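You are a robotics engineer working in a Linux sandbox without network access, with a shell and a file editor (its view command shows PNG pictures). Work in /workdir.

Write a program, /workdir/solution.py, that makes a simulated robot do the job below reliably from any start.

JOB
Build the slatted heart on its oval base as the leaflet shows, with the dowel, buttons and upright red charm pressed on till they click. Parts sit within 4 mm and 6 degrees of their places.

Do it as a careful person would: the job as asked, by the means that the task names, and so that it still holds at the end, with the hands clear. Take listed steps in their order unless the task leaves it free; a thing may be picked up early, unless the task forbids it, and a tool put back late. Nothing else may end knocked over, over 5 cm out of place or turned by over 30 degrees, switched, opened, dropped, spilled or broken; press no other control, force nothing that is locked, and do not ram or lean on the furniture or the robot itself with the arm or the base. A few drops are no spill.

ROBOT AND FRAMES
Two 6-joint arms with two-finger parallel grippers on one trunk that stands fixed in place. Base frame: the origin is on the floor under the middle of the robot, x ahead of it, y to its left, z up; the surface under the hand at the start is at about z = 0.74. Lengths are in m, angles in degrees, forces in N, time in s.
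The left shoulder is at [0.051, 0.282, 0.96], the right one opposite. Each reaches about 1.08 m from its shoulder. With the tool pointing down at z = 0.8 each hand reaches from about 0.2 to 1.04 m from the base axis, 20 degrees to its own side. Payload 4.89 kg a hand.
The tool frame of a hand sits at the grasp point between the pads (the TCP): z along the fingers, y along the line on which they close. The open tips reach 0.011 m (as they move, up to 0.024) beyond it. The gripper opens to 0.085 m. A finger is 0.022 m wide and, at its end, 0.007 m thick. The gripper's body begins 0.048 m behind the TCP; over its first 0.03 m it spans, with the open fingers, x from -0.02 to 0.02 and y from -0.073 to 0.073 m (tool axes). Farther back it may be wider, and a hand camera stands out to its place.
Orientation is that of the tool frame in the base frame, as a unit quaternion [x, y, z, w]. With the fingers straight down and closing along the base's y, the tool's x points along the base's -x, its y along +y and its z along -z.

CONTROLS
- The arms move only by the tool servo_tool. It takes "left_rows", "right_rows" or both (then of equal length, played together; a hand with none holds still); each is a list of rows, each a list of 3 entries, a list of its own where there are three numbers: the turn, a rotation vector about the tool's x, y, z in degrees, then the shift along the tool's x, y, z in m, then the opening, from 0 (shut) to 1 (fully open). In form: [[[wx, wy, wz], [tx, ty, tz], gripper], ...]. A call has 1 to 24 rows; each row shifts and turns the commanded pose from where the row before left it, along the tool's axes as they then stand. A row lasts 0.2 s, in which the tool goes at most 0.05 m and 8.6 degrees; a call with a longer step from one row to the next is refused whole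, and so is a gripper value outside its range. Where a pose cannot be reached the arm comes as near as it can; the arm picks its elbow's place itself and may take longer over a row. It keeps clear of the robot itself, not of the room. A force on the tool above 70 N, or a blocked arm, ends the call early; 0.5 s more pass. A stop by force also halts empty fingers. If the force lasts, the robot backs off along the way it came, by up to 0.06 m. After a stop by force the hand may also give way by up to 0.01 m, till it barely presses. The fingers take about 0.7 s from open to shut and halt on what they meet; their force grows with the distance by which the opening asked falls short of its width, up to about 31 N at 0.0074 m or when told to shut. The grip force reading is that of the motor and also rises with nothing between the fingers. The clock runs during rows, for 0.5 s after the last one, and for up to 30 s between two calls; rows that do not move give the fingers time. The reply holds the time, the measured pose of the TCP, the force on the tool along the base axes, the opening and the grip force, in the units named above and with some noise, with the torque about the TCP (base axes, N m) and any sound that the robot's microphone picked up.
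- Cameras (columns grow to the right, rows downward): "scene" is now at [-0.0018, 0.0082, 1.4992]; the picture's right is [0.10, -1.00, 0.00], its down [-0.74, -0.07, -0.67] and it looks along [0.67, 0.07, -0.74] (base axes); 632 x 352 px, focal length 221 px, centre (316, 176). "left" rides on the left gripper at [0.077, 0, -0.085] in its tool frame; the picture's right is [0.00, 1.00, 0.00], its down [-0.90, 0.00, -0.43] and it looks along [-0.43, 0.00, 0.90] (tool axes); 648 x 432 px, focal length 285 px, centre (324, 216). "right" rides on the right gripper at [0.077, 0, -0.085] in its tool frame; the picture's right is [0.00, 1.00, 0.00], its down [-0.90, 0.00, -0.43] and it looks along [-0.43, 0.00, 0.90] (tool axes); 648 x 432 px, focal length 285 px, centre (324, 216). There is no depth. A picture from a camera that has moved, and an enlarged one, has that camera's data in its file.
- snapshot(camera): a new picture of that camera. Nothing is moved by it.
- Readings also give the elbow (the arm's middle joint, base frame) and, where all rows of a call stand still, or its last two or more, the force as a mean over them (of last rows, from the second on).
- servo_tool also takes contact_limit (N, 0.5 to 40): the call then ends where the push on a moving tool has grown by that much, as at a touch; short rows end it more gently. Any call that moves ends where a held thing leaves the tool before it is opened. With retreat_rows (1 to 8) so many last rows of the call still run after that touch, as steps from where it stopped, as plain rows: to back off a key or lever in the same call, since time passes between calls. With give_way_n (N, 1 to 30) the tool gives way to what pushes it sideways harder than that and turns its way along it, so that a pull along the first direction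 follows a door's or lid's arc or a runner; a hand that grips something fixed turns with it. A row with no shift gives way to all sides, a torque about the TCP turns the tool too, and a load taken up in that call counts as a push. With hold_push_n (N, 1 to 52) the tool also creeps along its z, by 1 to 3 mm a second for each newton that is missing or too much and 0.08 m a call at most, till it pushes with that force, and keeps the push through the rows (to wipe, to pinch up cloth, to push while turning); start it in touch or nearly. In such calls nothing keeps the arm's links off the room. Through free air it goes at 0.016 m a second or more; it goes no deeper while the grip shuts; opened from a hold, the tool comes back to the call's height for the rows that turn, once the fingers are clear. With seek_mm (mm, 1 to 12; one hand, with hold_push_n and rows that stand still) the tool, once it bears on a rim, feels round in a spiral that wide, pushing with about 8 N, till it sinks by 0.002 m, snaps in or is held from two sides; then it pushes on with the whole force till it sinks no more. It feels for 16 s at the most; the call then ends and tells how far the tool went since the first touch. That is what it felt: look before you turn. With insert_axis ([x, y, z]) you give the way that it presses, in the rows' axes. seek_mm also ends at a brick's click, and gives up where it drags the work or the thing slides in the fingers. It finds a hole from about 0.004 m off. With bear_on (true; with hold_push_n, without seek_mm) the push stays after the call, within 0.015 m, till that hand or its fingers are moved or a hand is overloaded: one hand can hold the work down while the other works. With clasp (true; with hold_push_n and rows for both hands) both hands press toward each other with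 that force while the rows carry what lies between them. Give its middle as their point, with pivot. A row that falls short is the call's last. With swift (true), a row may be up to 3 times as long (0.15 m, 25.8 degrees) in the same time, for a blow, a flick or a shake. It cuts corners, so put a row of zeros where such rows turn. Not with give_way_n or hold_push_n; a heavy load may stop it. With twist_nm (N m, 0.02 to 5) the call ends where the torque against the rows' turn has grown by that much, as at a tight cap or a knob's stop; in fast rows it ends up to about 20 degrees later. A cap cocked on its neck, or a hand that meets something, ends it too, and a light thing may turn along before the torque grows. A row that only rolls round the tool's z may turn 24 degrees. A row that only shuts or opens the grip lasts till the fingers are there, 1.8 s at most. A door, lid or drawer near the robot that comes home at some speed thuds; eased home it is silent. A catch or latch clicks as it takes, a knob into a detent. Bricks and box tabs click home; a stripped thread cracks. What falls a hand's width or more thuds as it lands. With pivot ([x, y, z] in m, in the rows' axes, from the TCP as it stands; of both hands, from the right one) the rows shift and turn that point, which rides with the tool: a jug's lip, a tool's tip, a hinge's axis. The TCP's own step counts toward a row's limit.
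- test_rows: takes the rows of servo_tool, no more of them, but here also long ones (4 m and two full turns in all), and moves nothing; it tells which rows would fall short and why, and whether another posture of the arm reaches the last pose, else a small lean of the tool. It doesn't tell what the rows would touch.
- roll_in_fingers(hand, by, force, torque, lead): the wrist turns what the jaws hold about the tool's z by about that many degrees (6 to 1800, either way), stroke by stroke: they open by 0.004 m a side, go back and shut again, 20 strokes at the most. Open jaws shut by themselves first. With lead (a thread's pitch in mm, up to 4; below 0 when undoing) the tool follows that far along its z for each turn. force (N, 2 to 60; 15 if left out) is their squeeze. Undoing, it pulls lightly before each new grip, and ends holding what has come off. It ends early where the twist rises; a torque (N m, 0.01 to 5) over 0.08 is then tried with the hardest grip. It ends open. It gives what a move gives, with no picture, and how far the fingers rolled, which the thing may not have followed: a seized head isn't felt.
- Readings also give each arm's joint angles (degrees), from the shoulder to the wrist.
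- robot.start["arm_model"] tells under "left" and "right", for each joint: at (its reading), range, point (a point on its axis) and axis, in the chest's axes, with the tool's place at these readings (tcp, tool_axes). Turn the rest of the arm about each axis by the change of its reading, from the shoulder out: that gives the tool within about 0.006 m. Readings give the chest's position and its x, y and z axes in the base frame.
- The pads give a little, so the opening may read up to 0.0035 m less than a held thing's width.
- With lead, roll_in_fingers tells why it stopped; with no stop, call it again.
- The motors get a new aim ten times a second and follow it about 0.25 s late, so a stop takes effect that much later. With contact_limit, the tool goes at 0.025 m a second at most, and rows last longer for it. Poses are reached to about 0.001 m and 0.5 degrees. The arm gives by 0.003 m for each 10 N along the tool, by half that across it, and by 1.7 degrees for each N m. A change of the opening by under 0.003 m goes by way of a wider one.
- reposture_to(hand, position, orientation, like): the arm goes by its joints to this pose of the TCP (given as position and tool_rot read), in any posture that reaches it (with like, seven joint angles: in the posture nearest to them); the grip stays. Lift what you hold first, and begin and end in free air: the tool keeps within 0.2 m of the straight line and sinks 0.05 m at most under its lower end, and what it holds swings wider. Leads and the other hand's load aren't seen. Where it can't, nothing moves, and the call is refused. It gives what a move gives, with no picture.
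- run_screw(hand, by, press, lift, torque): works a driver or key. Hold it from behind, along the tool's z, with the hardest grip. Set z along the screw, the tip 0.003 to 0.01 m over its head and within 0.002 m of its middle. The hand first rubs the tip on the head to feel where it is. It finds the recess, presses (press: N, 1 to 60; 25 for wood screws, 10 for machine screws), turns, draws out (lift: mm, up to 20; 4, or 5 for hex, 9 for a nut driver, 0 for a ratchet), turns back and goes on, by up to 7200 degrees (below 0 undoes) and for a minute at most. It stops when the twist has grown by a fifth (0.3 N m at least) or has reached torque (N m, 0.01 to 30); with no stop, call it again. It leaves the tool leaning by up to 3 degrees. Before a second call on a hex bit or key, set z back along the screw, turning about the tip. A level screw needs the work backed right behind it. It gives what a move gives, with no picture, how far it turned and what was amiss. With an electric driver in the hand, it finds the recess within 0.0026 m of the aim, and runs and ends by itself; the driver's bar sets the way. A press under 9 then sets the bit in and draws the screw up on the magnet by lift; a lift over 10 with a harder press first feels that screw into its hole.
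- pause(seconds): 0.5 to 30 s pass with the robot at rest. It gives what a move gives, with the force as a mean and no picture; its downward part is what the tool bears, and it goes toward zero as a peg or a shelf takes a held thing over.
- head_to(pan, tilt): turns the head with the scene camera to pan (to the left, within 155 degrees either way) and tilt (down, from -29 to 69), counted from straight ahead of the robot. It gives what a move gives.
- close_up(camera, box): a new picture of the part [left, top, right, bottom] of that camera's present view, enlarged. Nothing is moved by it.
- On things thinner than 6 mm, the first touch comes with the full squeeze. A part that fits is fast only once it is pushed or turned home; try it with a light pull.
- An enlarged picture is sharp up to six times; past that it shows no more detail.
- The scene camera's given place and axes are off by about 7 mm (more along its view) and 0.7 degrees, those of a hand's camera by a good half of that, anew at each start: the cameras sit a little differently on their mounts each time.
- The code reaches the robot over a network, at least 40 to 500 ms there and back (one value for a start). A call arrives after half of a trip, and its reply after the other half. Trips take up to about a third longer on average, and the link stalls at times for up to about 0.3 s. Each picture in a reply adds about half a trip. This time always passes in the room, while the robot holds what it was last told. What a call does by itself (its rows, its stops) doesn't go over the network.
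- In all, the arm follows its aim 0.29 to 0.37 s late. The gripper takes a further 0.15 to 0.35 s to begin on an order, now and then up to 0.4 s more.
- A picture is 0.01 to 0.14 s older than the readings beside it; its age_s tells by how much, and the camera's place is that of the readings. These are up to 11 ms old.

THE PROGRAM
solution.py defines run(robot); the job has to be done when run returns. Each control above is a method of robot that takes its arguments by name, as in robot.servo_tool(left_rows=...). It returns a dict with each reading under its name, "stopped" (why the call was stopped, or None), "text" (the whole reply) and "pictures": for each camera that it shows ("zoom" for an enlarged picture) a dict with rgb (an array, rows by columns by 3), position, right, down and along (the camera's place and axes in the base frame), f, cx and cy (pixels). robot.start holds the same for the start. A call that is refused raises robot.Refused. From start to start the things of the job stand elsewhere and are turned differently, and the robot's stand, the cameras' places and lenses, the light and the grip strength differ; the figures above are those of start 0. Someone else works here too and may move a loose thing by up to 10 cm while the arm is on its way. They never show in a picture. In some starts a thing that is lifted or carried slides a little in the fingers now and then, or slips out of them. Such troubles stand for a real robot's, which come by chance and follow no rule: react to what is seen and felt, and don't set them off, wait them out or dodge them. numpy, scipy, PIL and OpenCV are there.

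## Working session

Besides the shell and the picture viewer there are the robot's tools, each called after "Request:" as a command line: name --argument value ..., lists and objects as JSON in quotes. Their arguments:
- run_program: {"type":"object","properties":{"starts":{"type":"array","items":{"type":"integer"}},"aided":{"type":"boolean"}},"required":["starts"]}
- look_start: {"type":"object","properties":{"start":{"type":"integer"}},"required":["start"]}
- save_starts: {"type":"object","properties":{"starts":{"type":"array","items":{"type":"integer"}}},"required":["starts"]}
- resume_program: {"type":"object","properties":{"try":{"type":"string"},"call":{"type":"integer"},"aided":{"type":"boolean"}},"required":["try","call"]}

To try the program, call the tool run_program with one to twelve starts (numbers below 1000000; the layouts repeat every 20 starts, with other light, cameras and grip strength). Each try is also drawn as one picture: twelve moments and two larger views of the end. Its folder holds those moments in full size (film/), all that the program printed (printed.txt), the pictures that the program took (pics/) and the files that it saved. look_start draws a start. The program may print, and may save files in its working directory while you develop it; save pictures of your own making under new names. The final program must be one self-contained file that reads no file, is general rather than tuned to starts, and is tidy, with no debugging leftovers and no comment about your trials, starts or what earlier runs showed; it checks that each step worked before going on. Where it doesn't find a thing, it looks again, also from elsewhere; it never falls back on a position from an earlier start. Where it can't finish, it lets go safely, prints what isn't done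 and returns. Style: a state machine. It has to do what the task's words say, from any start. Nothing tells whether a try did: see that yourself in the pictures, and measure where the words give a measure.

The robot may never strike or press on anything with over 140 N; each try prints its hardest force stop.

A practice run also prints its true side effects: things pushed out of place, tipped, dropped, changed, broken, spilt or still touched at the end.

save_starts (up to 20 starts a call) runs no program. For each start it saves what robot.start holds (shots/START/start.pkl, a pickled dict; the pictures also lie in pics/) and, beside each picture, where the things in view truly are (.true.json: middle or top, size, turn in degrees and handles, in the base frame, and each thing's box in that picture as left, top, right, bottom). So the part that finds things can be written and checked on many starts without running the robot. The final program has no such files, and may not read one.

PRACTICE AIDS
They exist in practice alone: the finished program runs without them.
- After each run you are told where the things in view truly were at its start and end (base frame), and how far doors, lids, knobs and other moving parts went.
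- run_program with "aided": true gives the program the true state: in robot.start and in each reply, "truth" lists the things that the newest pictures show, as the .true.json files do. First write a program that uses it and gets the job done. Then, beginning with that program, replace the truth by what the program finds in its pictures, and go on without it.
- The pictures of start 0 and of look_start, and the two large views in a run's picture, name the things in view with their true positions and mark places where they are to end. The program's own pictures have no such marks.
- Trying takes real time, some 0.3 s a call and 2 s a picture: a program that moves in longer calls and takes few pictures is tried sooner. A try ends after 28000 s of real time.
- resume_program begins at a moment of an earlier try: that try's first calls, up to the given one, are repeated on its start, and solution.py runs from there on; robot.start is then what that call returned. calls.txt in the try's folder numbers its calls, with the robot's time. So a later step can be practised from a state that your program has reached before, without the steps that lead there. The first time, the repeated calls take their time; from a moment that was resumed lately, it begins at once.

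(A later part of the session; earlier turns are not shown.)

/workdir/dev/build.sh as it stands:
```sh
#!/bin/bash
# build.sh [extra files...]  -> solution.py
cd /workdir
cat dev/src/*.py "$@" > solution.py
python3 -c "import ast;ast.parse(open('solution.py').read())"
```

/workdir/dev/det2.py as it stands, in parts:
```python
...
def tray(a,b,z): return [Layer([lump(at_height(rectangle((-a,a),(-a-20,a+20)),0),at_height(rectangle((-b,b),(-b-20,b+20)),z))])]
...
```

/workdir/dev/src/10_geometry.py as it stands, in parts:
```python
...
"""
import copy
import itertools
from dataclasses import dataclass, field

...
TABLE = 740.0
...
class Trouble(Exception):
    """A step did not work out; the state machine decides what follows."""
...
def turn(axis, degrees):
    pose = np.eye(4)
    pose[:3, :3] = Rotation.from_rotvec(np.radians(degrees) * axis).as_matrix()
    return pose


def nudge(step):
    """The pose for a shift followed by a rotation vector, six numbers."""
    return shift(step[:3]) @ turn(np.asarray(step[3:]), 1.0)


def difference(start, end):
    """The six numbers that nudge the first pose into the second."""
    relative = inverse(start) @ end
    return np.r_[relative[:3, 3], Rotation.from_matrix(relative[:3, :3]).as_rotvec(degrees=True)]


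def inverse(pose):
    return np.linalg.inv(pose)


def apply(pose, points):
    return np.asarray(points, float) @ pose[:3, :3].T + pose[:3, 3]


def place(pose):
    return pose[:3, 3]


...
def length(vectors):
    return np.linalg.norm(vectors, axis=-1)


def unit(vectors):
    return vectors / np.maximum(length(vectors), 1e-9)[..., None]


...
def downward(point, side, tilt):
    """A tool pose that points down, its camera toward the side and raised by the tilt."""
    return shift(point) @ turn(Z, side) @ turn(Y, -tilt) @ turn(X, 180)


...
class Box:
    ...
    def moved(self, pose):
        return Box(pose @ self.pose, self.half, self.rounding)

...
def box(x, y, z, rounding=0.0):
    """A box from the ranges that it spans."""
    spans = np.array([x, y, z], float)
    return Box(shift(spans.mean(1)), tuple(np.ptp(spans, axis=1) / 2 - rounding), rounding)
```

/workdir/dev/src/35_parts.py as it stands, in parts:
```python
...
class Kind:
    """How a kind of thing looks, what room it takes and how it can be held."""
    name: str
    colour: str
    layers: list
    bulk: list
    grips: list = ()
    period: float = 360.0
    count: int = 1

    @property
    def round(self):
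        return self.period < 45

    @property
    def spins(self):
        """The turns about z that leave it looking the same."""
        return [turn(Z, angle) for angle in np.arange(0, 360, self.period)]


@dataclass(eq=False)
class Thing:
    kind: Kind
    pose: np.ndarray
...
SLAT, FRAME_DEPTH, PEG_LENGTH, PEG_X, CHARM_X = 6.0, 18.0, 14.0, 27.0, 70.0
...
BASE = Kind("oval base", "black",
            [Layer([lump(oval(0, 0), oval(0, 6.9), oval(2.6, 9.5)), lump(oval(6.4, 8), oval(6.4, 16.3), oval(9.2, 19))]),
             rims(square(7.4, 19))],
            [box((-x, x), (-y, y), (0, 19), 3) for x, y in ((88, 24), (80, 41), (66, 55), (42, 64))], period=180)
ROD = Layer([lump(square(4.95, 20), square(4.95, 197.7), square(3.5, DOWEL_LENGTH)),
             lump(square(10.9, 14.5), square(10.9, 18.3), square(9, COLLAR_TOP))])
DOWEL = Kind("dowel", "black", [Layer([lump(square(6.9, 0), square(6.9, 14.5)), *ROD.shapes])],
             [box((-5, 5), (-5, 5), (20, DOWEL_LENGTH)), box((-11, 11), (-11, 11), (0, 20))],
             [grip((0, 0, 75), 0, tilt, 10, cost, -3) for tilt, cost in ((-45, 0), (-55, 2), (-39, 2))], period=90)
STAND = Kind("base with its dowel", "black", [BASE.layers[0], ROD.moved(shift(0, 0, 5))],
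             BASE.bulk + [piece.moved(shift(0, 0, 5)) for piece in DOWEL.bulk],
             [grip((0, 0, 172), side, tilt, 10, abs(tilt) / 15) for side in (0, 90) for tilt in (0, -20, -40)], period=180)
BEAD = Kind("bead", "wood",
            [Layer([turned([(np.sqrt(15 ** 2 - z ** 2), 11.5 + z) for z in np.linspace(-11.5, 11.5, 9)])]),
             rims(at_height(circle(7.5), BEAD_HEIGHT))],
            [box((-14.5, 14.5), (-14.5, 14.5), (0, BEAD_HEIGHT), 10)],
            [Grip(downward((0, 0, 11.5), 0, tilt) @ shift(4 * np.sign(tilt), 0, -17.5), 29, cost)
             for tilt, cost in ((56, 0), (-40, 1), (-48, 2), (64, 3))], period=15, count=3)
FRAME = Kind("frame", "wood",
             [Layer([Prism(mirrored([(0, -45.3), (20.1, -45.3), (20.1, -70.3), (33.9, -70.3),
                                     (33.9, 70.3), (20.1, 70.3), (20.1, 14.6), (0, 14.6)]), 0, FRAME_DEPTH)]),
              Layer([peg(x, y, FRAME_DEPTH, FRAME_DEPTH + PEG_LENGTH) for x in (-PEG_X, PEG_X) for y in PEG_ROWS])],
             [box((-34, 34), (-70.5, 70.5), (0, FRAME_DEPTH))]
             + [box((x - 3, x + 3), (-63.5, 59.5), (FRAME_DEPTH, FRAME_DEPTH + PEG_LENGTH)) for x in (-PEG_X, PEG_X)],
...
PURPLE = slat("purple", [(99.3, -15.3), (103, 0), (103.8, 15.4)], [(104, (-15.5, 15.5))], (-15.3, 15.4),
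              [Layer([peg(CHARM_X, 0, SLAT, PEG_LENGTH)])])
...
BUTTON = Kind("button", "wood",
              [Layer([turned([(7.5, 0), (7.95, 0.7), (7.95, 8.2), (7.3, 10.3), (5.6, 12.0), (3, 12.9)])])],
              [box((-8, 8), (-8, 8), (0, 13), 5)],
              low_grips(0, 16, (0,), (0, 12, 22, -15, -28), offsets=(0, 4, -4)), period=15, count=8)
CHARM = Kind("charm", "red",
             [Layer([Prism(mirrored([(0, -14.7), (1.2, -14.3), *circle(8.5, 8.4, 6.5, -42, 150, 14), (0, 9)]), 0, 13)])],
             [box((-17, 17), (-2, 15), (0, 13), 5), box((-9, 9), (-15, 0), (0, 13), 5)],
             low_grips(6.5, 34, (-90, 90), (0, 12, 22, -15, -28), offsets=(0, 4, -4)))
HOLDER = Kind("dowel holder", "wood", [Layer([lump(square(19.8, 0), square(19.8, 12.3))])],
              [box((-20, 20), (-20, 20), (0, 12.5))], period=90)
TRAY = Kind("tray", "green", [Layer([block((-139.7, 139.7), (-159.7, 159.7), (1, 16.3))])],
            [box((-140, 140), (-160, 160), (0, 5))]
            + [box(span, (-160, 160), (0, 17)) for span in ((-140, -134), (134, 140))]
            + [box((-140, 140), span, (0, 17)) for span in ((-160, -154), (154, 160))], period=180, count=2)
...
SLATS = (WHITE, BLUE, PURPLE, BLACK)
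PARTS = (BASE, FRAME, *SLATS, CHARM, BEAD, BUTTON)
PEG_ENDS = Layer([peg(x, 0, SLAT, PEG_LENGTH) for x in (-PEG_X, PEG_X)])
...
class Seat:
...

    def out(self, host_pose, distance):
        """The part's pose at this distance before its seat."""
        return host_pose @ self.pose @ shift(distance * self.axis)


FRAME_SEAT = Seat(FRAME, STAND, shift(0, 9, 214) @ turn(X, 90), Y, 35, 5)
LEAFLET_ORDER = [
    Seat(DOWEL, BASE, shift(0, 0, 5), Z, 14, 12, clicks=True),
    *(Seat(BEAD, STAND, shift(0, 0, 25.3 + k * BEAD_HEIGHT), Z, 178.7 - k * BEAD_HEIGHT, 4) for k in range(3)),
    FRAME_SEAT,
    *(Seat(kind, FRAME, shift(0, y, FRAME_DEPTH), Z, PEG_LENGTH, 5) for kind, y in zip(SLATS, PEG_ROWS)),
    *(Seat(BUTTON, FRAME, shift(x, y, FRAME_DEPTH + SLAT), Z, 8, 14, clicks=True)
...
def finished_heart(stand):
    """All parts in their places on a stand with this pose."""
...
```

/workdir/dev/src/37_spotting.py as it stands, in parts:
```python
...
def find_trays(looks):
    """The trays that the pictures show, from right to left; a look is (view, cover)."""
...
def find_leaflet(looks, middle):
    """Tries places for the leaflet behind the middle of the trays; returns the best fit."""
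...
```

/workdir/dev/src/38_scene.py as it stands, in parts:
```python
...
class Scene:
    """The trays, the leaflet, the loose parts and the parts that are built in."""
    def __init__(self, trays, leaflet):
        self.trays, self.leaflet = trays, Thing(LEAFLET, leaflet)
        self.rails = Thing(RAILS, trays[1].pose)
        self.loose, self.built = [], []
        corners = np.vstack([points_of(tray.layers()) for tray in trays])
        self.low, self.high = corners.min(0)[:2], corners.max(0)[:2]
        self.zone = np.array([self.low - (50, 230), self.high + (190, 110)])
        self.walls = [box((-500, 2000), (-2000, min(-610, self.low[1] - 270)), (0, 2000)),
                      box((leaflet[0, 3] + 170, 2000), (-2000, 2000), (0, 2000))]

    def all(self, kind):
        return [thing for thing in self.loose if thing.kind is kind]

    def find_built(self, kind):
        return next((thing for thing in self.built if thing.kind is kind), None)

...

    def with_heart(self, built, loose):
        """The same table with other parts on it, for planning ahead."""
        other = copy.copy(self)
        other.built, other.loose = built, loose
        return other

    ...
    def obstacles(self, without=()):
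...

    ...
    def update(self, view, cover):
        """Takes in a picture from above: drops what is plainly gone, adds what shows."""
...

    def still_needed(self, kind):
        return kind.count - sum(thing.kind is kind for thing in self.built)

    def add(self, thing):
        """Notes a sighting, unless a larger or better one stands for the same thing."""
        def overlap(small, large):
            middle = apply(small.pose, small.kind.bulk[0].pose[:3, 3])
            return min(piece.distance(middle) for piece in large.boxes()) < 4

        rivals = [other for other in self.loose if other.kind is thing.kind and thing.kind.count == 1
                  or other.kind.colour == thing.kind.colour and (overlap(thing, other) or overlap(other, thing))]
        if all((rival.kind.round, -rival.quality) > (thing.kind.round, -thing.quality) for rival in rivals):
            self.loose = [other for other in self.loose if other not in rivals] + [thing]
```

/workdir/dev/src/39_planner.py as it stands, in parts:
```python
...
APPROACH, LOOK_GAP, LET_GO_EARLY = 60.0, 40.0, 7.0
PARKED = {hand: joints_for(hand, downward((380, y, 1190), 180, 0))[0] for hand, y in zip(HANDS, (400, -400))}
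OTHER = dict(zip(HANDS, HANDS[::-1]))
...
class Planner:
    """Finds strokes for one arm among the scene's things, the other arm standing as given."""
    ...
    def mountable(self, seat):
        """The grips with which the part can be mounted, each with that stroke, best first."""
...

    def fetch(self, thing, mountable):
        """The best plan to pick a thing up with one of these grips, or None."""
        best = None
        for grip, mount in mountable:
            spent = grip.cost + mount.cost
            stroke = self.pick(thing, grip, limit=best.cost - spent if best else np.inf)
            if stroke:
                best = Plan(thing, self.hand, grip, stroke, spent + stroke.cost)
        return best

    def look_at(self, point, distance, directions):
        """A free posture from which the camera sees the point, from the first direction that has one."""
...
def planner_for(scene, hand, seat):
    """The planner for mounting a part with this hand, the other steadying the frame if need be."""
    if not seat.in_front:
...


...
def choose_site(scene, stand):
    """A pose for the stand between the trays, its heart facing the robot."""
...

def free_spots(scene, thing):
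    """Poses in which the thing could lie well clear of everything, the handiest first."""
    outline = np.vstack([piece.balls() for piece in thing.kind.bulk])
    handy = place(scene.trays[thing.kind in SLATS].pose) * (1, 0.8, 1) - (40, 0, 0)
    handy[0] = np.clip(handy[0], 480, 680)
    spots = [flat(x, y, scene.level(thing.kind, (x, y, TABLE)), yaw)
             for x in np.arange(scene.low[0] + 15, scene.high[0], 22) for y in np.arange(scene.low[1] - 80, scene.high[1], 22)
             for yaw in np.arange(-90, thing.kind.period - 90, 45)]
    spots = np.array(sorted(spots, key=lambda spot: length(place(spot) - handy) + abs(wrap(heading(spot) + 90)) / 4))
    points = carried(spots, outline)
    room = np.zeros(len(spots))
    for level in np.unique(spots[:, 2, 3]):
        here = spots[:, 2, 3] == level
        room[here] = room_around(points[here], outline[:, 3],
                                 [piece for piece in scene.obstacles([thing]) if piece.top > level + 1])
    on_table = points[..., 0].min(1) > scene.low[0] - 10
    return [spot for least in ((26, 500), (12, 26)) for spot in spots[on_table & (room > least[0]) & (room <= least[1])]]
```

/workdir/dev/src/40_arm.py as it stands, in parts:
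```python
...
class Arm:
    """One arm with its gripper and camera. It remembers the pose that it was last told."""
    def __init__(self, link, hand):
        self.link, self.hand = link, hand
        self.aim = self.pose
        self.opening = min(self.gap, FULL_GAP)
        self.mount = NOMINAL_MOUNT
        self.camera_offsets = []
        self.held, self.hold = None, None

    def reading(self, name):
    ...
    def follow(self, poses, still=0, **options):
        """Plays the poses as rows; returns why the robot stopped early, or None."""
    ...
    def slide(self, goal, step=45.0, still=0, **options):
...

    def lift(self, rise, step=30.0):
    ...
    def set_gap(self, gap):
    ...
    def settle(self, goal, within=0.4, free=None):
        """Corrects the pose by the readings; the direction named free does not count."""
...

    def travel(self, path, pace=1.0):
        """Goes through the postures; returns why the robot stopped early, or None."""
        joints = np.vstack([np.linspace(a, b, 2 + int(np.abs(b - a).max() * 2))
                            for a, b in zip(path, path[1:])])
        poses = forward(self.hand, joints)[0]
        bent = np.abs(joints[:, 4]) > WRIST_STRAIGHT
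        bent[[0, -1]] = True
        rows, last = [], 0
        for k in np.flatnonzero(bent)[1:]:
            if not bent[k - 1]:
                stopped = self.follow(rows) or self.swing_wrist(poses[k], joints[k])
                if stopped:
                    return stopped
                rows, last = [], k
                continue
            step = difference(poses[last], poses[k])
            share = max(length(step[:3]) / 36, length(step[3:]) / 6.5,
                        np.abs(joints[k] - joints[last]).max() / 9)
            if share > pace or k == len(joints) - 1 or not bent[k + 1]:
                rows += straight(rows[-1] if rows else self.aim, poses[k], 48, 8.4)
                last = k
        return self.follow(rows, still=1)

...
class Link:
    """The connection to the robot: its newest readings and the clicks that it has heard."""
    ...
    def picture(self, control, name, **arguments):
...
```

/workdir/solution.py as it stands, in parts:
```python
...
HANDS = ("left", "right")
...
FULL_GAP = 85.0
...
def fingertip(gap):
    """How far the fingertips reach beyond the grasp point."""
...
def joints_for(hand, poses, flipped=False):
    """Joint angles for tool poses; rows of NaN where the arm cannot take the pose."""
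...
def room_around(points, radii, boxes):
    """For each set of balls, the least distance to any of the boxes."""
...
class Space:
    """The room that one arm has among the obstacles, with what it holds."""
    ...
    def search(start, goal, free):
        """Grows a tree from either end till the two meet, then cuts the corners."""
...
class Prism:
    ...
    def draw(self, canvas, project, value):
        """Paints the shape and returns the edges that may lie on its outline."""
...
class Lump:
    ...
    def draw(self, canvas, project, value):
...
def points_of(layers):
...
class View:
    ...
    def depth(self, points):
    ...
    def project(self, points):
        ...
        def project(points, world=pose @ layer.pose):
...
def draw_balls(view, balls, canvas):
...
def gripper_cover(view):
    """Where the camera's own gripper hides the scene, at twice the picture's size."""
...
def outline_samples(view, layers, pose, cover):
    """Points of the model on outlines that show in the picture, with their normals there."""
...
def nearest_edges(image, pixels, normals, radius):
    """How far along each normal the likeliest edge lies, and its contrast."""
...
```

```bash
cd /workdir; cat > dev/src/50_cell.py <<'E'
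# -------------------------------------------------------------------- skills

SURVEY_POSES = {hand: [downward((x, y, 1180), 180, tilt) for x, tilt in ((640, -8), (370, 0))]
                for hand, y in zip(HANDS, (200, -260))}
UNSEEN = box((150, 1400), (-800, 800), (TABLE, 1020))
LOOK_DIRECTIONS = [(side, tilt) for tilt in (0, -20, 20, -40) for side in (180, 135, 225, 90, 270)]


class Missing(Trouble):
    """A thing is not where it was last known to be."""

    def __init__(self, kind, point):
        super().__init__(f"the {kind.name} is not where it was")
        self.kind, self.point = kind, point


class Cell:
    """Both arms and what is known of the table, with the skills that the job is made of."""

    def __init__(self, robot):
        self.link = Link(robot)
        self.arms = {hand: Arm(self.link, hand) for hand in HANDS}
        self.scene, self.steadier = None, None

    def other(self, arm):
        return self.arms[OTHER[arm.hand]]

    def planner(self, arm):
        other = self.other(arm)
        return Planner(self.scene, arm.hand, other.balls() if other is self.steadier else None)

    # Getting about.

    def route(self, arm, joints):
        boxes = self.scene.obstacles() if self.scene else [UNSEEN]
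        load = Thing(arm.held, arm.hold).boxes() if arm.held else ()
        return Space(arm.hand, max(arm.gap, arm.opening), boxes, self.other(arm).balls(), load).route(arm.joints, joints)

    def move(self, arm, joints):
        if np.abs(arm.joints - joints).max() < 0.5:
            return
        path = self.route(arm, joints)
        if path is None:
            raise Trouble(f"the {arm.hand} arm finds no free way")
        stopped = arm.travel(path)
        self.check_hold(arm)
        if stopped:
            raise Trouble(stopped)

    def park(self, arm):
        self.move(arm, PARKED[arm.hand])

    def go(self, arm, joints):
        if self.other(arm) is not self.steadier:
            self.park(self.other(arm))
        self.move(arm, joints)

    def check_hold(self, arm):
        if arm.held and arm.gap < arm.held_gap - 4:
            kind, arm.held = arm.held, None
            raise Missing(kind, place(arm.pose))

    # Looking.

    def cover(self, arm, view, depth=np.inf, things=()):
        """Where the arms, what the hand holds and the things hide what lies at this depth."""
        balls = self.other(arm).balls()
        canvas = draw_balls(view, balls[view.depth(balls[:, :3]) < depth], gripper_cover(view))
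        things = [*things, Thing(arm.held, view.tool @ arm.hold)] if arm.held else things
        layers = [layer for thing in things for layer in thing.layers()]
        if layers:
            canvas[cv2.dilate(draw(view, layers, np.eye(4))[0], np.ones((11, 11))) > 0] = 255
        return canvas

    def look(self, arm):
        view = arm.view()
        return view, self.cover(arm, view)

    def overlook(self, arm, point):
        """Looks at a place on the table from above; returns whether the arm could."""
        joints = self.planner(arm).look_at(point, 380, LOOK_DIRECTIONS)
        if joints is None:
            return False
        if not arm.held:
            arm.opening = FULL_GAP
        self.go(arm, joints)
        self.scene.update(*self.look(arm))
        return True

    def locate(self, arm, thing):
        """Measures a loose thing from close by."""
        kind = thing.kind
        layers = HOLDER.layers + [ROD] if kind is DOWEL else kind.layers
        corners = points_of(thing.layers())
        view = arm.view(corners[corners[:, 2] < TABLE + 100], 16)
        nearer = [other for other in self.scene.loose + self.scene.built if other is not thing
                  and other.kind is not HOLDER and length(place(other.pose) - place(thing.pose)) < 200]
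        sights = [(view, layers, self.cover(arm, view, view.depth(place(thing.pose)), nearer))]
        turns = {CHARM: (0, -14, 14), PURPLE: (0, 180), DOWEL: (0, -12, 12)}.get(kind, (0,))
        spread = (8, 8, 0.01, 0.01, 0.01, 0 if kind.round else 6)
        found = max((fit(sights, thing.pose @ turn(Z, angle), spread, search=12) for angle in turns),
                    key=lambda found: found.support)
        if found.support < 0.55:
            self.scene.loose.remove(thing)
            raise Missing(kind, place(thing.pose))
        thing.pose = found.pose

    def measure_hold(self, arm, view):
        """Corrects how the part sits in the fingers by the picture."""
        anchor = shift(0, 0, fingertip(arm.gap) - 5)
        layers = Thing(arm.held, inverse(anchor) @ arm.hold).layers()
        found = fit([(view, layers, gripper_cover(view))], view.tool @ anchor, (0.5, 0.05, 0.5, 0.1, 1, 0.1))
        return found

    def measure_host(self, arm, seat):
        """Measures what the held part goes on: first all of it, then the seat enlarged."""
        host = self.scene.host(seat)
        back = inverse(host.pose)
        riders = self.scene.riders(host)
        spread = (6, 0.5, 6, 0.5, 4, 0.5) if seat.in_front else (8, 8, 0.01, 0.1, 0.1, 5)
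        view = arm.view(points_of(self.scene.shown(riders, riders)), 10)
        cover = self.cover(arm, view, view.depth(place(host.pose)) - 30)
        layers = [layer.moved(back) for layer in self.scene.shown(riders, riders)]
        whole = fit([(view, layers, cover)], host.pose, spread, search=10)
        if whole.support < 0.45:
            raise Missing(host.kind, place(host.pose))
        self.scene.displace(host, whole.pose)

        mouth = seat.out(host.pose, seat.travel)
        held = Thing(arm.held, arm.pose @ arm.hold)
        view = arm.view(np.vstack([apply(mouth, seat.contacts), apply(held.pose, seat.contacts)]), 22)
        cover = self.cover(arm, view, view.depth(place(host.pose)) - 30)
        layers = [layer.moved(inverse(host.pose)) for layer in self.scene.shown(riders, [host])]
        spread = (1, 1, 0.01, 0.01, 0.01, 0.01)
        close = fit([(view, layers, cover)], host.pose, spread, reach=1.2)
        if close.support > 0.4:
            self.scene.displace(host, close.pose)
        return view

    # Handling.

    def pick(self, arm, thing, options):
        """Takes a thing by one of the grips, which come with the strokes that are to follow."""
        planner = self.planner(arm)
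        plan = planner.fetch(thing, options)
        for _ in range(3):
            if not plan:
                break
            arm.opening = plan.stroke.gap
            self.go(arm, plan.stroke.joints)
            self.locate(arm, thing)
            same = [option for option in options if option[0] is plan.grip]
            plan = planner.fetch(thing, same, arm.joints) or planner.fetch(thing, options, arm.joints)
            if plan and np.abs(plan.stroke.joints - arm.joints).max() < 17:
                return self.grasp(arm, plan)
        raise Trouble(f"the {thing.kind.name} cannot be gripped where it lies")

    def grasp(self, arm, plan):
        thing, goal, width = plan.thing, plan.stroke.pose, plan.grip.width
        ahead = goal @ shift(0, 0, -APPROACH)
        arm.opening = plan.stroke.gap
        arm.slide(ahead)
        near = goal @ shift(0, 0, -min(width, 30) - 4)
        arm.slide(near, 15, still=1)
        arm.settle(near, free=goal[:3, 2])
        if arm.feel(goal, 6, 3) > 1.5:
            arm.slide(ahead, 15)
            raise Missing(thing.kind, place(thing.pose))
        arm.set_gap(width - 10)
        if abs(arm.gap + 1.5 - width) > 3.5:
            arm.set_gap(plan.stroke.gap)
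            arm.slide(ahead, 15)
            raise Missing(thing.kind, place(thing.pose))
        arm.take(thing.kind, inverse(arm.pose) @ thing.pose, plan.grip)
        self.scene.loose.remove(thing)
        arm.lift(18, 6)
        arm.lift(APPROACH - 18, 21)
        self.check_hold(arm)

    def release(self, arm, gap):
        """Lets go of what the hand holds and draws the hand back."""
        arm.held = None
        arm.set_gap(gap)
        arm.slide(arm.aim @ shift(0, 0, -20), 10)
        arm.slide(arm.aim @ shift(0, 0, 20 - APPROACH), 20, still=1)

    def put(self, arm, spots):
        """Lays what the hand holds on the first of these spots that it can reach."""
        planner = self.planner(arm)
        for spot in spots:
            thing = Thing(arm.held, spot)
            stroke = planner.put(thing, arm.hold, arm.width)
            if stroke:
                break
        else:
            raise Trouble(f"there is no place to lay the {arm.held.name}")
        self.go(arm, joints_for(arm.hand, shift(0, 0, APPROACH) @ stroke.pose)[0])
        arm.slide(shift(0, 0, 10) @ stroke.pose, 15, still=1)
        arm.settle(shift(0, 0, 10) @ stroke.pose, free=Z)
        arm.feel(shift(0, 0, -0.5) @ stroke.pose, 5, 2)
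        self.check_hold(arm)
        self.scene.loose.append(thing)
        self.release(arm, stroke.gap)
        return thing

    def mount(self, arm, seat):
        """Brings the held part to its seat and leaves it there."""
        stroke = self.planner(arm).mount(seat, arm.hold, arm.width)
        if not stroke:
            raise Trouble(f"the {seat.kind.name} cannot be mounted as it is held")
        self.go(arm, stroke.joints)
        for _ in range(3):
            self.measure_hold(arm, self.measure_host(arm, seat))
            seated = self.scene.host(seat).pose @ seat.pose
            goal = min((seated @ spin @ inverse(arm.hold) for spin in seat.kind.spins),
                       key=lambda pose: length(difference(arm.pose, pose)[3:]))
            outward = seated[:3, :3] @ seat.axis
            if self.insert(arm, seat, goal, outward):
                break
            arm.slide(shift((seat.travel + LOOK_GAP) * outward) @ goal, 10, still=1)
            self.check_hold(arm)
        else:
            raise Trouble(f"the {seat.kind.name} does not go on")
        self.release(arm, arm.width + 7)
        if seat.kind in SLATS:
            self.push_home(arm, seated)

    def insert(self, arm, seat, goal, outward):
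        """Feels the part into its seat; returns whether it got there."""
        def out(distance):
            return shift(distance * outward) @ goal

        last = LET_GO_EARLY if seat.kind in SLATS else 0
        arm.slide(out(seat.travel + 3), 15, still=1)
        arm.settle(out(seat.travel + 3), free=outward)
        clicks = self.link.clicks
        if seat.travel > 30:
            if arm.feel(out(seat.travel - 8), seat.force, 1.5) > 2 or arm.feel(out(5), seat.force, 4) > 2:
                self.check_hold(arm)
                return False
        arm.feel(out(last - seat.overshoot), seat.force, 1)
        self.check_hold(arm)
        if seat.clicks:
            arm.follow([], still=1)
            home = self.link.clicks > clicks
        else:
            home = (place(arm.pose) - place(goal)) @ outward < last + 2
        arm.ease(outward)
        return home

    def push_home(self, arm, seated):
        """Pushes a slat that hangs on its pegs against the frame with the shut fingers."""
        arm.opening = 0
        goal = min((seated @ downward((0, -3, SLAT), side, 0) @ shift(0, 0, -fingertip(0)) for side in (0, 180)),
                   key=lambda pose: length(difference(arm.pose, pose)[3:]))
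        arm.slide(goal @ shift(0, 0, -30), 15)
        arm.set_gap(0)
        arm.slide(goal @ shift(0, 0, -LET_GO_EARLY - 5), 10)
        arm.feel(goal @ shift(0, 0, 2), 4, 1.5)
        arm.slide(goal @ shift(0, 0, -APPROACH), 15)
        arm.set_gap(FULL_GAP)

    def seated(self, arm, seat):
        """Looks whether a part sits in its place."""
        host = self.scene.host(seat)
        thing = Thing(seat.kind, host.pose @ seat.pose)
        view = arm.view(points_of(thing.layers()), 14)
        layers = [ROD] if seat.kind is DOWEL else seat.kind.layers
        sight = (view, layers, self.cover(arm, view, view.depth(place(thing.pose)) - 30))
        found = fit([sight], thing.pose, (2, 2, 2, 2, 2, 0 if seat.kind.round else 2), search=4)
        return found

    def steady(self, arm):
        """Takes hold of the frame from behind, so that parts can be pushed on it."""
        if self.steadier is arm:
            return
        self.unsteady()
        stroke = self.planner(arm).steady()
        if not stroke:
            raise Trouble("the frame cannot be held")
        arm.opening = stroke.gap
        self.go(arm, stroke.joints)
        near = stroke.pose @ shift(0, 0, -35)
        arm.slide(near, 15, still=1)
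        arm.settle(near, free=near[:3, 2])
        if arm.feel(stroke.pose, 5, 4) > 2:
            arm.slide(stroke.pose @ shift(0, 0, -APPROACH), 15)
            raise Missing(STAND, place(self.scene.find_built(STAND).pose))
        for gap in (75, 71, 67, 58):
            arm.set_gap(gap)
        self.steadier = arm
        if abs(arm.gap - 66.5) > 3.5:
            self.unsteady()
            raise Missing(STAND, place(self.scene.find_built(STAND).pose))
        self.scene.displace(self.scene.find_built(FRAME), self.scene.find_built(STAND).pose @ FRAME_SEAT.pose)

    def unsteady(self):
        if self.steadier:
            arm, self.steadier = self.steadier, None
            self.release(arm, FULL_GAP - 3)


E
cat > dev/src/60_job.py <<'E'
# --------------------------------------------------------- the state machine

class State(enum.Enum):
    CALIBRATE = "find how the hands' cameras sit"
    SURVEY = "find the trays, the leaflet and the parts"
    CHOOSE = "decide what comes next"
    SEARCH = "look for a part"
    ARRANGE = "make room and set the stand where both arms can work on it"
    SHIFT = "lay a part where it can be gripped for mounting"
    FETCH = "pick the next part up"
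    MOUNT = "put it in its place"
    CHECK = "look whether it sits"
    RECOVER = "get free after a setback"
    FINISH = "let go and look the heart over"
    GIVE_UP = "let go safely and tell what is not done"
    DONE = "stop"


class Job:
    """Each state has a method of its name, which returns the state that follows."""
    PATIENCE = 8

    def __init__(self, robot):
        self.cell = Cell(robot)
        self.step, self.setbacks = 0, 0
        self.arm, self.thing, self.options = None, None, None
        self.site, self.trouble = None, None

    @property
    def scene(self):
        return self.cell.scene

    @property
    def seat(self):
        return LEAFLET_ORDER[self.step]

    def run(self, state=State.CALIBRATE):
        while state is not State.DONE:
            try:
                state = getattr(self, state.name.lower())()
            except Trouble as trouble:
                print(f"Could not {state.value}: {trouble}.")
                self.trouble, self.setbacks = trouble, self.setbacks + 1
                state = State.RECOVER if self.setbacks <= self.PATIENCE else State.GIVE_UP

    def calibrate(self):
        arms = self.cell.arms.values()
        for arm in arms:
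            arm.lift(1180 - arm.pose[2, 3], 45)
        for arm in arms:
            for pose in SURVEY_POSES[arm.hand]:
                self.cell.go(arm, joints_for(arm.hand, pose)[0])
                if arm.calibrate():
                    break
        return State.SURVEY

    def survey(self):
        looks = []
        for arm in reversed(self.cell.arms.values()):
            for pose in SURVEY_POSES[arm.hand]:
                self.cell.go(arm, joints_for(arm.hand, pose)[0])
                looks.append(self.cell.look(arm))
        trays = find_trays(looks)
        if len(trays) < 2:
            raise Trouble("the trays do not show")
        leaflet = find_leaflet(looks, np.mean([place(tray.pose) for tray in trays], 0))
        self.cell.scene = Scene(trays, leaflet.pose)
        for look in looks:
            self.scene.update(*look)
        self.cell.search(PARTS + (HOLDER,))
        return State.CHOOSE

    def choose(self):
        if self.step == len(LEAFLET_ORDER):
            return State.FINISH
        if self.step > 0 and not self.scene.built:
            return State.ARRANGE
        if self.arm and self.arm.held is self.seat.kind:
            return State.MOUNT
        things = self.scene.all(self.seat.kind)
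        if not things:
            raise Missing(self.seat.kind, None)
        steadier = self.cell.steadier
        hands = sorted(HANDS, key=lambda hand: (steadier is self.cell.arms[hand],
                                                (hand == "left") != (self.seat.kind in SLATS)))
        for hand in hands:
            planner = planner_for(self.scene, hand, self.seat)
            self.options = planner.mountable(self.seat) if planner else []
            for self.thing in sorted(things, key=lambda thing: -thing.quality):
                if self.options and planner.fetch(self.thing, self.options):
                    self.arm = self.cell.arms[hand]
                    return State.FETCH
        return State.SHIFT

    def arrange(self):
        stand = self.scene.all(STAND)[0]
        if self.site is None:
            self.site = choose_site(self.scene, stand)
        for thing in in_the_way(self.scene, self.site):
            self.cell.relocate(thing, free_spots(self.scene.with_heart(finished_heart(self.site), self.scene.loose), thing))
        stand = self.cell.relocate(stand, [self.site])
        self.scene.loose.remove(stand)
        self.scene.built.append(stand)
        return State.CHOOSE

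    def shift(self):
        thing = self.scene.all(self.seat.kind)[0]
        self.cell.unsteady()
        self.cell.relocate(thing, free_spots(self.scene, thing))
        return State.CHOOSE

    def fetch(self):
        if self.seat.in_front:
            self.cell.steady(self.cell.other(self.arm))
        self.cell.pick(self.arm, self.thing, self.options)
        return State.MOUNT

    def mount(self):
        self.cell.mount(self.arm, self.seat)
        return State.CHECK

    def check(self):
        self.cell.seated(self.arm, self.seat)
        self.scene.build_in(self.seat)
        print(f"The {self.seat.kind.name} is in place.")
        self.step, self.setbacks = self.step + 1, 0
        return State.CHOOSE

    def recover(self):
        trouble = self.trouble
        if isinstance(trouble, Missing):
            self.cell.search([trouble.kind], trouble.point)
            return State.CHOOSE
        return State.GIVE_UP

    def finish(self):
        self.cell.unsteady()
        for arm in self.cell.arms.values():
            self.cell.park(arm)
        return State.DONE

    def give_up(self):
        return State.DONE


def run(robot):
    Job(robot).run()
E
python3 - <<'E'
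import re
def sub(f,a,b,cnt=1):
    s=open(f).read();assert a in s,(f,a);open(f,'w').write(s.replace(a,b,cnt))
sub('dev/src/10_geometry.py','import copy\n','import copy\nimport enum\n')
A='dev/src/40_arm.py'
sub(A,"self.held, self.hold = None, None\n","self.held, self.hold, self.width, self.held_gap = None, None, None, None\n")
sub(A,"    def travel(self, path, pace=1.0):",'''    def feel(self, goal, limit, step):
        """Creeps toward the goal till something pushes back; returns how far it fell short."""
        ahead = unit(place(goal) - place(self.aim))
        before = self.force
        for _ in range(3):
            if not self.slide(goal, step, contact_limit=limit) or length(self.force - before) > limit / 2:
                break
        return (place(goal) - place(self.pose)) @ ahead

    def ease(self, outward):
        """Draws back till the hand barely presses."""
        for _ in range(3):
            push = self.force @ outward
            if push < 2:
                break
            self.slide(shift(0.33 * (push - 1) * outward) @ self.aim, 2, still=2)

    def take(self, kind, hold, grip):
        """Notes what the fingers have shut on; they centre it and square it up."""
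        nearest = min((hold @ spin for spin in kind.spins),
                      key=lambda pose: length(difference(pose, inverse(grip.pose))[3:]))
        slip = difference(np.eye(4), nearest @ grip.pose) * (1, 0, 1, 0, 1, 0)
        self.held, self.hold = kind, nudge(slip) @ inverse(grip.pose)
        self.width, self.held_gap = grip.width, self.gap

    def travel(self, path, pace=1.0):''')
P='dev/src/35_parts.py'
sub(P,'''    def out(self, host_pose, distance):''','''    @property
    def overshoot(self):
        """How far past the seat the hand aims, as the arms give under the push."""
        return self.force / 2 if self.clicks else 0.5

    @property
    def contacts(self):
        """The points of the part that meet the host first."""
        if self.kind in SLATS:
            return [(-PEG_X, 0, 0), (PEG_X, 0, 0)]
        return [(0, -45, 9) if self.kind is FRAME else (0, 0, 0)]

    def out(self, host_pose, distance):''')
S='dev/src/38_scene.py'
sub(S,"    def with_heart(self",'''    def riders(self, host):
        """The host and the parts that move with it."""
        if host.kind is BASE:
            return [host]
        return self.built if host.kind is STAND else self.built[self.built.index(self.find_built(FRAME)):]

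    def displace(self, host, pose):
        change = pose @ inverse(host.pose)
        for thing in self.riders(host):
            thing.pose = change @ thing.pose

    @staticmethod
    def shown(things, trusted):
        """The layers of parts that are built together, seen from the front. Slats and beads
        have some play, so their outlines count only if they are named as trusted."""
        layers = []
        for thing in things:
            layers += thing.layers(thing in trusted or thing.kind is BUTTON and trusted[0].kind is FRAME)
            if thing.kind in SLATS:
                layers.append(PEG_ENDS.moved(thing.pose, trusted[0].kind is FRAME))
        return layers

    def build_in(self, seat):
        host = self.host(seat)
        if seat.kind is DOWEL:
            host.kind = STAND
        else:
            self.built.append(Thing(seat.kind, host.pose @ seat.pose))

    def with_heart(self''')
sub(S,'''    def still_needed(self, kind):
        return kind.count - sum(thing.kind is kind for thing in self.built)
''','''    def still_needed(self, kind):
        if kind is BASE and self.all(STAND) + self.built:
            return 0
        return kind.count - sum(thing.kind is kind for thing in self.built)
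''')
sub(S,'''if other not in rivals] + [thing]
''','''if other not in rivals] + [thing]
            if thing.kind is HOLDER and self.dowel_in_holder:
                self.loose = [other for other in self.loose if other.kind is not DOWEL] + [Thing(DOWEL, thing.pose)]
''')
sub(S,"        self.loose, self.built = [], []\n","        self.loose, self.built, self.dowel_in_holder = [], [], True\n")
L='dev/src/39_planner.py'
sub(L,"def fetch(self, thing, mountable):","def fetch(self, thing, mountable, like=None):")
sub(L,"self.pick(thing, grip, limit=best.cost - spent if best else np.inf)","self.pick(thing, grip, like, best.cost - spent if best else np.inf)")
sub(L,"def free_spots(scene, thing):",'''def in_the_way(scene, site):
    """The loose parts that could not be fetched in their turn with the stand on this site."""
    whole = finished_heart(site)
    loose = [thing for thing in scene.loose if thing.kind is not STAND]
    found = []
    for kind in (*SLATS, FRAME, CHARM, BEAD, BUTTON):
        near = [thing for thing in scene.all(kind) if length(place(thing.pose) - place(site)) < 280]
        if not near:
            continue
        step = max(k for k, seat in enumerate(LEAFLET_ORDER) if seat.kind is kind)
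        seat = LEAFLET_ORDER[step]
        planner = planner_for(scene.with_heart(whole[:step], loose), "left" if kind in SLATS else "right", seat)
        options = planner.mountable(seat) if planner else []
        for thing in near:
            outline = np.vstack([piece.balls() for piece in thing.boxes()])
            room = room_around(outline[None, :, :3], outline[:, 3], whole[0].boxes())[0]
            if room < 14 or not planner.fetch(thing, options):
                found.append(thing)
    return found


def free_spots(scene, thing):''')
C='dev/src/50_cell.py'
sub(C,"    def locate(self, arm, thing):",'''    def search(self, kinds, near=None):
        """Looks over the table, from the given place outward, till no part of these kinds is lacking."""
        scene = self.scene
        (front, right), (back, left) = scene.low, scene.high
        points = [np.array([x, y, TABLE]) for x in (back + 60, (front + back) / 2, front + 20)
                  for y in np.linspace(right + 40, left - 60, 4)]
        if near is not None:
            points = sorted([np.r_[near[:2], TABLE], *points], key=lambda point: length(point - near))
        for point in points:
            if near is None and all(len(scene.all(kind)) >= scene.still_needed(kind) for kind in kinds):
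                return
            near = None
            arms = sorted(self.arms.values(), key=lambda arm: (arm.hand == "left") != (point[1] > 0))
            any(self.overlook(arm, point) for arm in arms if arm is not self.steadier)

    def locate(self, arm, thing):''')
sub(C,"        self.scene.loose.remove(thing)\n        arm.lift(18, 6)","        self.scene.loose.remove(thing)\n        self.scene.dowel_in_holder &= thing.kind is not DOWEL\n        arm.lift(18, 6)")
sub(C,"    def mount(self, arm, seat):",'''    def relocate(self, thing, spots):
        """Moves a loose thing to one of the spots, with whichever hand can."""
        for spot in spots[:40:3]:
            for arm in sorted(self.arms.values(), key=lambda arm: (arm.hand == "left") != (thing.pose[1, 3] > 0)):
                planner = Planner(self.scene.with_heart(self.scene.built, [other for other in self.scene.loose if other is not thing]), arm.hand)
                puts = [(grip, planner.put(Thing(thing.kind, spot), inverse(grip.pose), grip.width))
                        for grip in thing.kind.grips]
                options = [option for option in puts if option[1]]
                if planner.fetch(thing, options):
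                    self.pick(arm, thing, options)
                    return self.put(arm, [spot, *spots])
        raise Trouble(f"the {thing.kind.name} cannot be moved")

    def mount(self, arm, seat):''')
E
cat > dev/hook.py <<'E'


# ---- dev hooks
import pickle,time as _time,os
np.set_printoptions(precision=2,suppress=True,linewidth=220)
LOG=[];NCALL=[0];JOB=[None]
def vdict(v): return dict(rgb=v.rgb.astype('uint8'),f=v.f,centre=v.centre,tool=v.tool,camera=v.camera,gap=v.gap)
_call=Link.call
def call(self,control,**a):
    NCALL[0]+=1;r=_call(self,control,**a)
    h='left' if 'left_rows' in a or a.get('hand')=='left' else 'right'
    if 'contact_limit' in a or r['stopped'] or r.get('heard') or 'hold_push_n' in a:
        print(f"   #{NCALL[0]} t{r['time']} {h[0]} n{len(a.get(h+'_rows',[]))} p",np.array(r[h+'_position'])*1000,'F',r[h+'_wrist_force'],'g',r[h+'_finger_gap'],r.get('heard',''),(r['stopped'] or '')[:110])
    return r
Link.call=call
_pic=Link.picture
def pic(self,*a,**k): NCALL[0]+=1;return _pic(self,*a,**k)
Link.picture=pic
_fit=fit;NF=[0];_seen={}
def fit(sights,guess,spread,search=0.0,reach=1.5):
    r=_fit(sights,guess,spread,search,reach)
    import sys
    who=sys._getframe(1).f_code.co_name
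    if who=='<genexpr>' or who=='<listcomp>': who=sys._getframe(2).f_code.co_name
    if who in('calibrate','find_trays','find_leaflet'): return r
    NF[0]+=1
    print(f'  fit{NF[0]} #{NCALL[0]} {who} s{r.support:.2f} d',difference(guess,r.pose),'at',place(r.pose).round(1))
    v,layers,cover=sights[0];im=(255*(v.rgb/255)**.75).astype('uint8')
    P,N=outline_samples(v,layers,r.pose,cover)
    if len(P):
        px=v.project(apply(r.pose,P));m,c=nearest_edges(cv2.GaussianBlur(v.rgb,(0,0),.9),px,N,3)
        for p,mm,cc in zip(px,m,c): im[int(round(p[1])),int(round(p[0]))]=(0,255,0) if abs(mm)<1.2 and cc>4 else (255,0,255)
    cv2.imwrite(f'f{NF[0]:03d}_{who}.jpg',im[...,::-1],[1,92])
    return r
def kind_name(k): return k and k.name
KINDS={k.name:k for k in(*PARTS,HOLDER,DOWEL,STAND,*globals().get('ODD_KINDS',()))}
def dump(job,state):
    c=job.cell;s=c.scene
    return dict(call=NCALL[0],state=state,step=job.step,site=job.site,steadier=c.steadier and c.steadier.hand,arm=job.arm and job.arm.hand,
      arms={h:dict(aim=a.aim,opening=a.opening,mount=a.mount,camera_offsets=a.camera_offsets[-9:],held=kind_name(a.held),hold=a.hold,width=a.width,held_gap=a.held_gap) for h,a in c.arms.items()},
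      lens={h:dict(f=l['f'],cx=l['cx'],cy=l['cy']) for h,l in c.link.lens.items()},
      scene=s and dict(trays=[t.pose for t in s.trays],leaflet=s.leaflet.pose,dih=s.dowel_in_holder,loose=[(t.kind.name,t.pose,t.quality) for t in s.loose],built=[(t.kind.name,t.pose) for t in s.built]))
def wrap_state(name):
    f=getattr(Job,name)
    def g(self):
        t=_time.process_time()
        if name=='choose':
            LOG.append(dump(self,name));pickle.dump(LOG,open('states.pkl','wb'))
        print(f"== {name} step {self.step} #{NCALL[0]} t{self.cell.link.last['time']} cpu{t:.0f}")
        return f(self)
    setattr(Job,name,g)
for _s in State:
    if _s is not State.DONE and hasattr(Job,_s.name.lower()): wrap_state(_s.name.lower())
def restore(robot,d):
    robot.start['pictures']={h:dict(d['lens'][h],rgb=np.zeros((432,648,3))) for h in HANDS}
    if 'left_position' not in robot.start: robot.start.update(robot.pause(seconds=.5),pictures=robot.start['pictures'])
    job=Job(robot);c=job.cell;NCALL[0]=d['call']
    for h,a in c.arms.items():
        a.__dict__.update(d['arms'][h]);a.held=KINDS.get(a.held)
    q=d['scene'];s=c.scene=Scene([Thing(TRAY,p) for p in q['trays']],q['leaflet']);s.dowel_in_holder=q['dih']
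    s.loose=[Thing(KINDS[n],p,k) for n,p,k in q['loose']];s.built=[Thing(KINDS[n],p) for n,p in q['built']]
    job.step,job.site=d['step'],d['site'];c.steadier=c.arms.get(d['steadier']);job.arm=c.arms.get(d['arm'])
    return job
def run(robot):
    if globals().get('RESUME'):
        import base64
        job=restore(robot,pickle.loads(base64.b64decode(RESUME)));job.run(State.CHOOSE)
    else:
        job=Job(robot);job.run()
    print('END step',job.step,'calls',NCALL[0],'t',job.cell.link.last['time'])
E
cat > dev/res.py <<'E'
# res.py RUN STEP [which]  -> builds solution.py resuming at the CHOOSE of that step; prints the call number
import sys,pickle,base64,subprocess,glob
run=glob.glob(f'/workdir/runs/{sys.argv[1]}*')[0];L=[d for d in pickle.load(open(run+'/states.pkl','rb')) if d['step']==int(sys.argv[2])]
d=L[int(sys.argv[3]) if len(sys.argv)>3 else 0]
open('/tmp/resume.py','w').write(f'RESUME={base64.b64encode(pickle.dumps(d))!r}\n')
subprocess.run(['/workdir/dev/build.sh','dev/hook.py','/tmp/resume.py',*sys.argv[4:]]);print(run.split('/')[-1],'call',d['call'])
E
dev/build.sh dev/hook.py && python3 -c "exec(open('solution.py').read())" && python3 -m pyflakes solution.py | head
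```

```text
python3.13: No module named pyflakes
```

Request:
run_program --starts '[0]'

```text
start 0: the program ran to its end; ended at 491 s after 273 calls; force stops 0; side effects: sh frame is still touched; sh blue is still touched; picture: runs/019_start0/film.png
truly, at the start (base frame, m): oval base middle [0.709, 0.045, 0.749], turned 173.0 degrees; large bead middle [0.658, -0.363, 0.757], turned -70.0 degrees; large bead middle [0.863, -0.278, 0.752], turned 15.0 degrees; large bead middle [0.517, -0.05, 0.752], turned 122.0 degrees; batten frame middle [0.715, -0.169, 0.761], turned 73.0 degrees; white slat middle [0.766, 0.333, 0.756], turned -95.0 degrees; blue slat middle [0.631, 0.345, 0.756], turned -95.0 degrees; purple slat middle [0.692, 0.339, 0.76], turned -95.0 degrees; black slat middle [0.561, 0.351, 0.756], turned -95.0 degrees; square dowel middle [0.8, -0.34, 0.844], turned -90.0 degrees; wooden button middle [0.864, -0.043, 0.747], turned 93.0 degrees; wooden button middle [0.56, -0.322, 0.752], turned -54.0 degrees; wooden button middle [0.733, -0.398, 0.747], turned -170.0 degrees; wooden button middle [0.948, -0.344, 0.747], turned -29.0 degrees; wooden button middle [0.826, -0.219, 0.752], turned -159.0 degrees; wooden button middle [0.589, -0.014, 0.747], turned -173.0 degrees
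truly, at the end (base frame, m): oval base middle [0.559, 0.097, 0.749], turned 90.0 degrees; large bead middle [0.558, 0.097, 0.777], turned 142.0 degrees; large bead middle [0.558, 0.097, 0.823], turned 104.0 degrees; large bead middle [0.559, 0.097, 0.8], turned 123.0 degrees; batten frame middle [0.551, 0.097, 0.954], turned -90.0 degrees; white slat middle [0.548, 0.096, 0.874], turned -90.0 degrees; blue slat middle [0.488, 0.1, 0.927], turned -90.0 degrees; purple slat middle [0.692, 0.339, 0.76], turned -95.0 degrees; black slat middle [0.561, 0.351, 0.756], turned -95.0 degrees; square dowel middle [0.559, 0.097, 0.844], turned -90.0 degrees; wooden button middle [0.864, -0.043, 0.747], turned 93.0 degrees; wooden button middle [0.56, -0.322, 0.752], turned -54.0 degrees; wooden button middle [0.733, -0.398, 0.747], turned -170.0 degrees; wooden button middle [0.948, -0.344, 0.747], turned -29.0 degrees; wooden button middle [0.589, -0.014, 0.747], turned -173.0 degrees; wooden button middle [0.605, -0.143, 0.752], turned 151.0 degrees
15
  fit34 #239 locate s1.00 d [ 1.11  0.04  0.   -0.    0.    1.15] at [630.6 344.5 753. ]
   #246 t440.6 l n11 p [631.3 344.9 778. ] F [-0.9, -0.3, 1.0] g 0.0386  
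== mount step 6 #249 t445.3 cpu16
  fit35 #254 measure_host s0.77 d [ 0.61 -0.63  0.83  0.63 -0.4   0.22] at [558.9  96.5 952.7]
  fit36 #255 measure_host s0.62 d [-0.01  0.45 -0.   -0.   -0.   -0.  ] at [558.8  96.5 953.1]
  fit37 #255 measure_hold s0.74 d [ 0.17  0.01  1.18 -0.    0.19 -0.05] at [482.6  96.2 927.5]
   #257 t465.5 l n11 p [502.7  96.3 926.8] F [-1.0, -0.2, -1.1] g 0.0276  stopped in row 8 (left hand): the force on the tool changed by as much as was asked; the commanded pose now li
   #258 t467.3 l n7 p [503.4  96.7 926.9] F [-1.7, 0.0, 0.4] g 0.0276  stopped in row 5 (left hand): the force on the tool changed by as much as was asked; the commanded pose now li
   #259 t469.1 l n6 p [504.4  96.7 926.5] F [-0.3, 0.0, -0.3] g 0.0276  stopped in row 5 (left hand): the force on the tool changed by as much as was asked; the commanded pose now li
  fit38 #261 measure_host s0.73 d [ 0.24  0.15 -2.47  0.02 -0.16  0.1 ] at [561.3  96.3 953.3]
  fit39 #262 measure_host s0.63 d [ 0.   -0.11  0.    0.    0.    0.  ] at [561.3  96.3 953.2]
  fit40 #262 measure_hold s0.69 d [ 0.21  0.09  0.59 -0.01  1.22  0.1 ] at [481.9  95.7 926.4]
   #264 t476.1 l n11 p [505.7  96.1 926.1] F [-1.7, -0.8, 0.8] g 0.0276  stopped in row 8 (left hand): the force on the tool changed by as much as was asked; the commanded pose now li
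  fit41 #266 measure_host s0.73 d [ 0.33  0.1  -1.27  0.    0.09  0.07] at [562.6  96.  953.3]
  fit42 #267 measure_host s0.62 d [-0.05 -0.25  0.    0.    0.    0.  ] at [562.6  96.  953. ]
  fit43 #267 measure_hold s0.74 d [ 0.17  0.    1.19 -0.    0.18 -0.04] at [484.9  96.2 926.9]
   #270 t484.8 l n11 p [507.2  95.5 926. ] F [-0.4, 0.2, 0.1] g 0.0276  stopped in row 9 (left hand): the force on the tool changed by as much as was asked; the commanded pose now li
   #271 t486.7 l n6 p [508.9  95.5 926.2] F [-0.2, 0.3, -0.2] g 0.0276  stopped in row 6 (left hand): the force on the tool changed by as much as was asked; the commanded pose now li
   #272 t488.8 l n5 p [510.   95.8 926.2] F [-0.1, 0.2, -0.9] g 0.0276  stopped in row 5 (left hand): the force on the tool changed by as much as was asked; the commanded pose now li
Could not put it in its place: the blue slat does not go on.
== recover step 6 #273 t490.9 cpu18
== give_up step 6 #273 t490.9 cpu18
END step 6 calls 273 t 490.9
```

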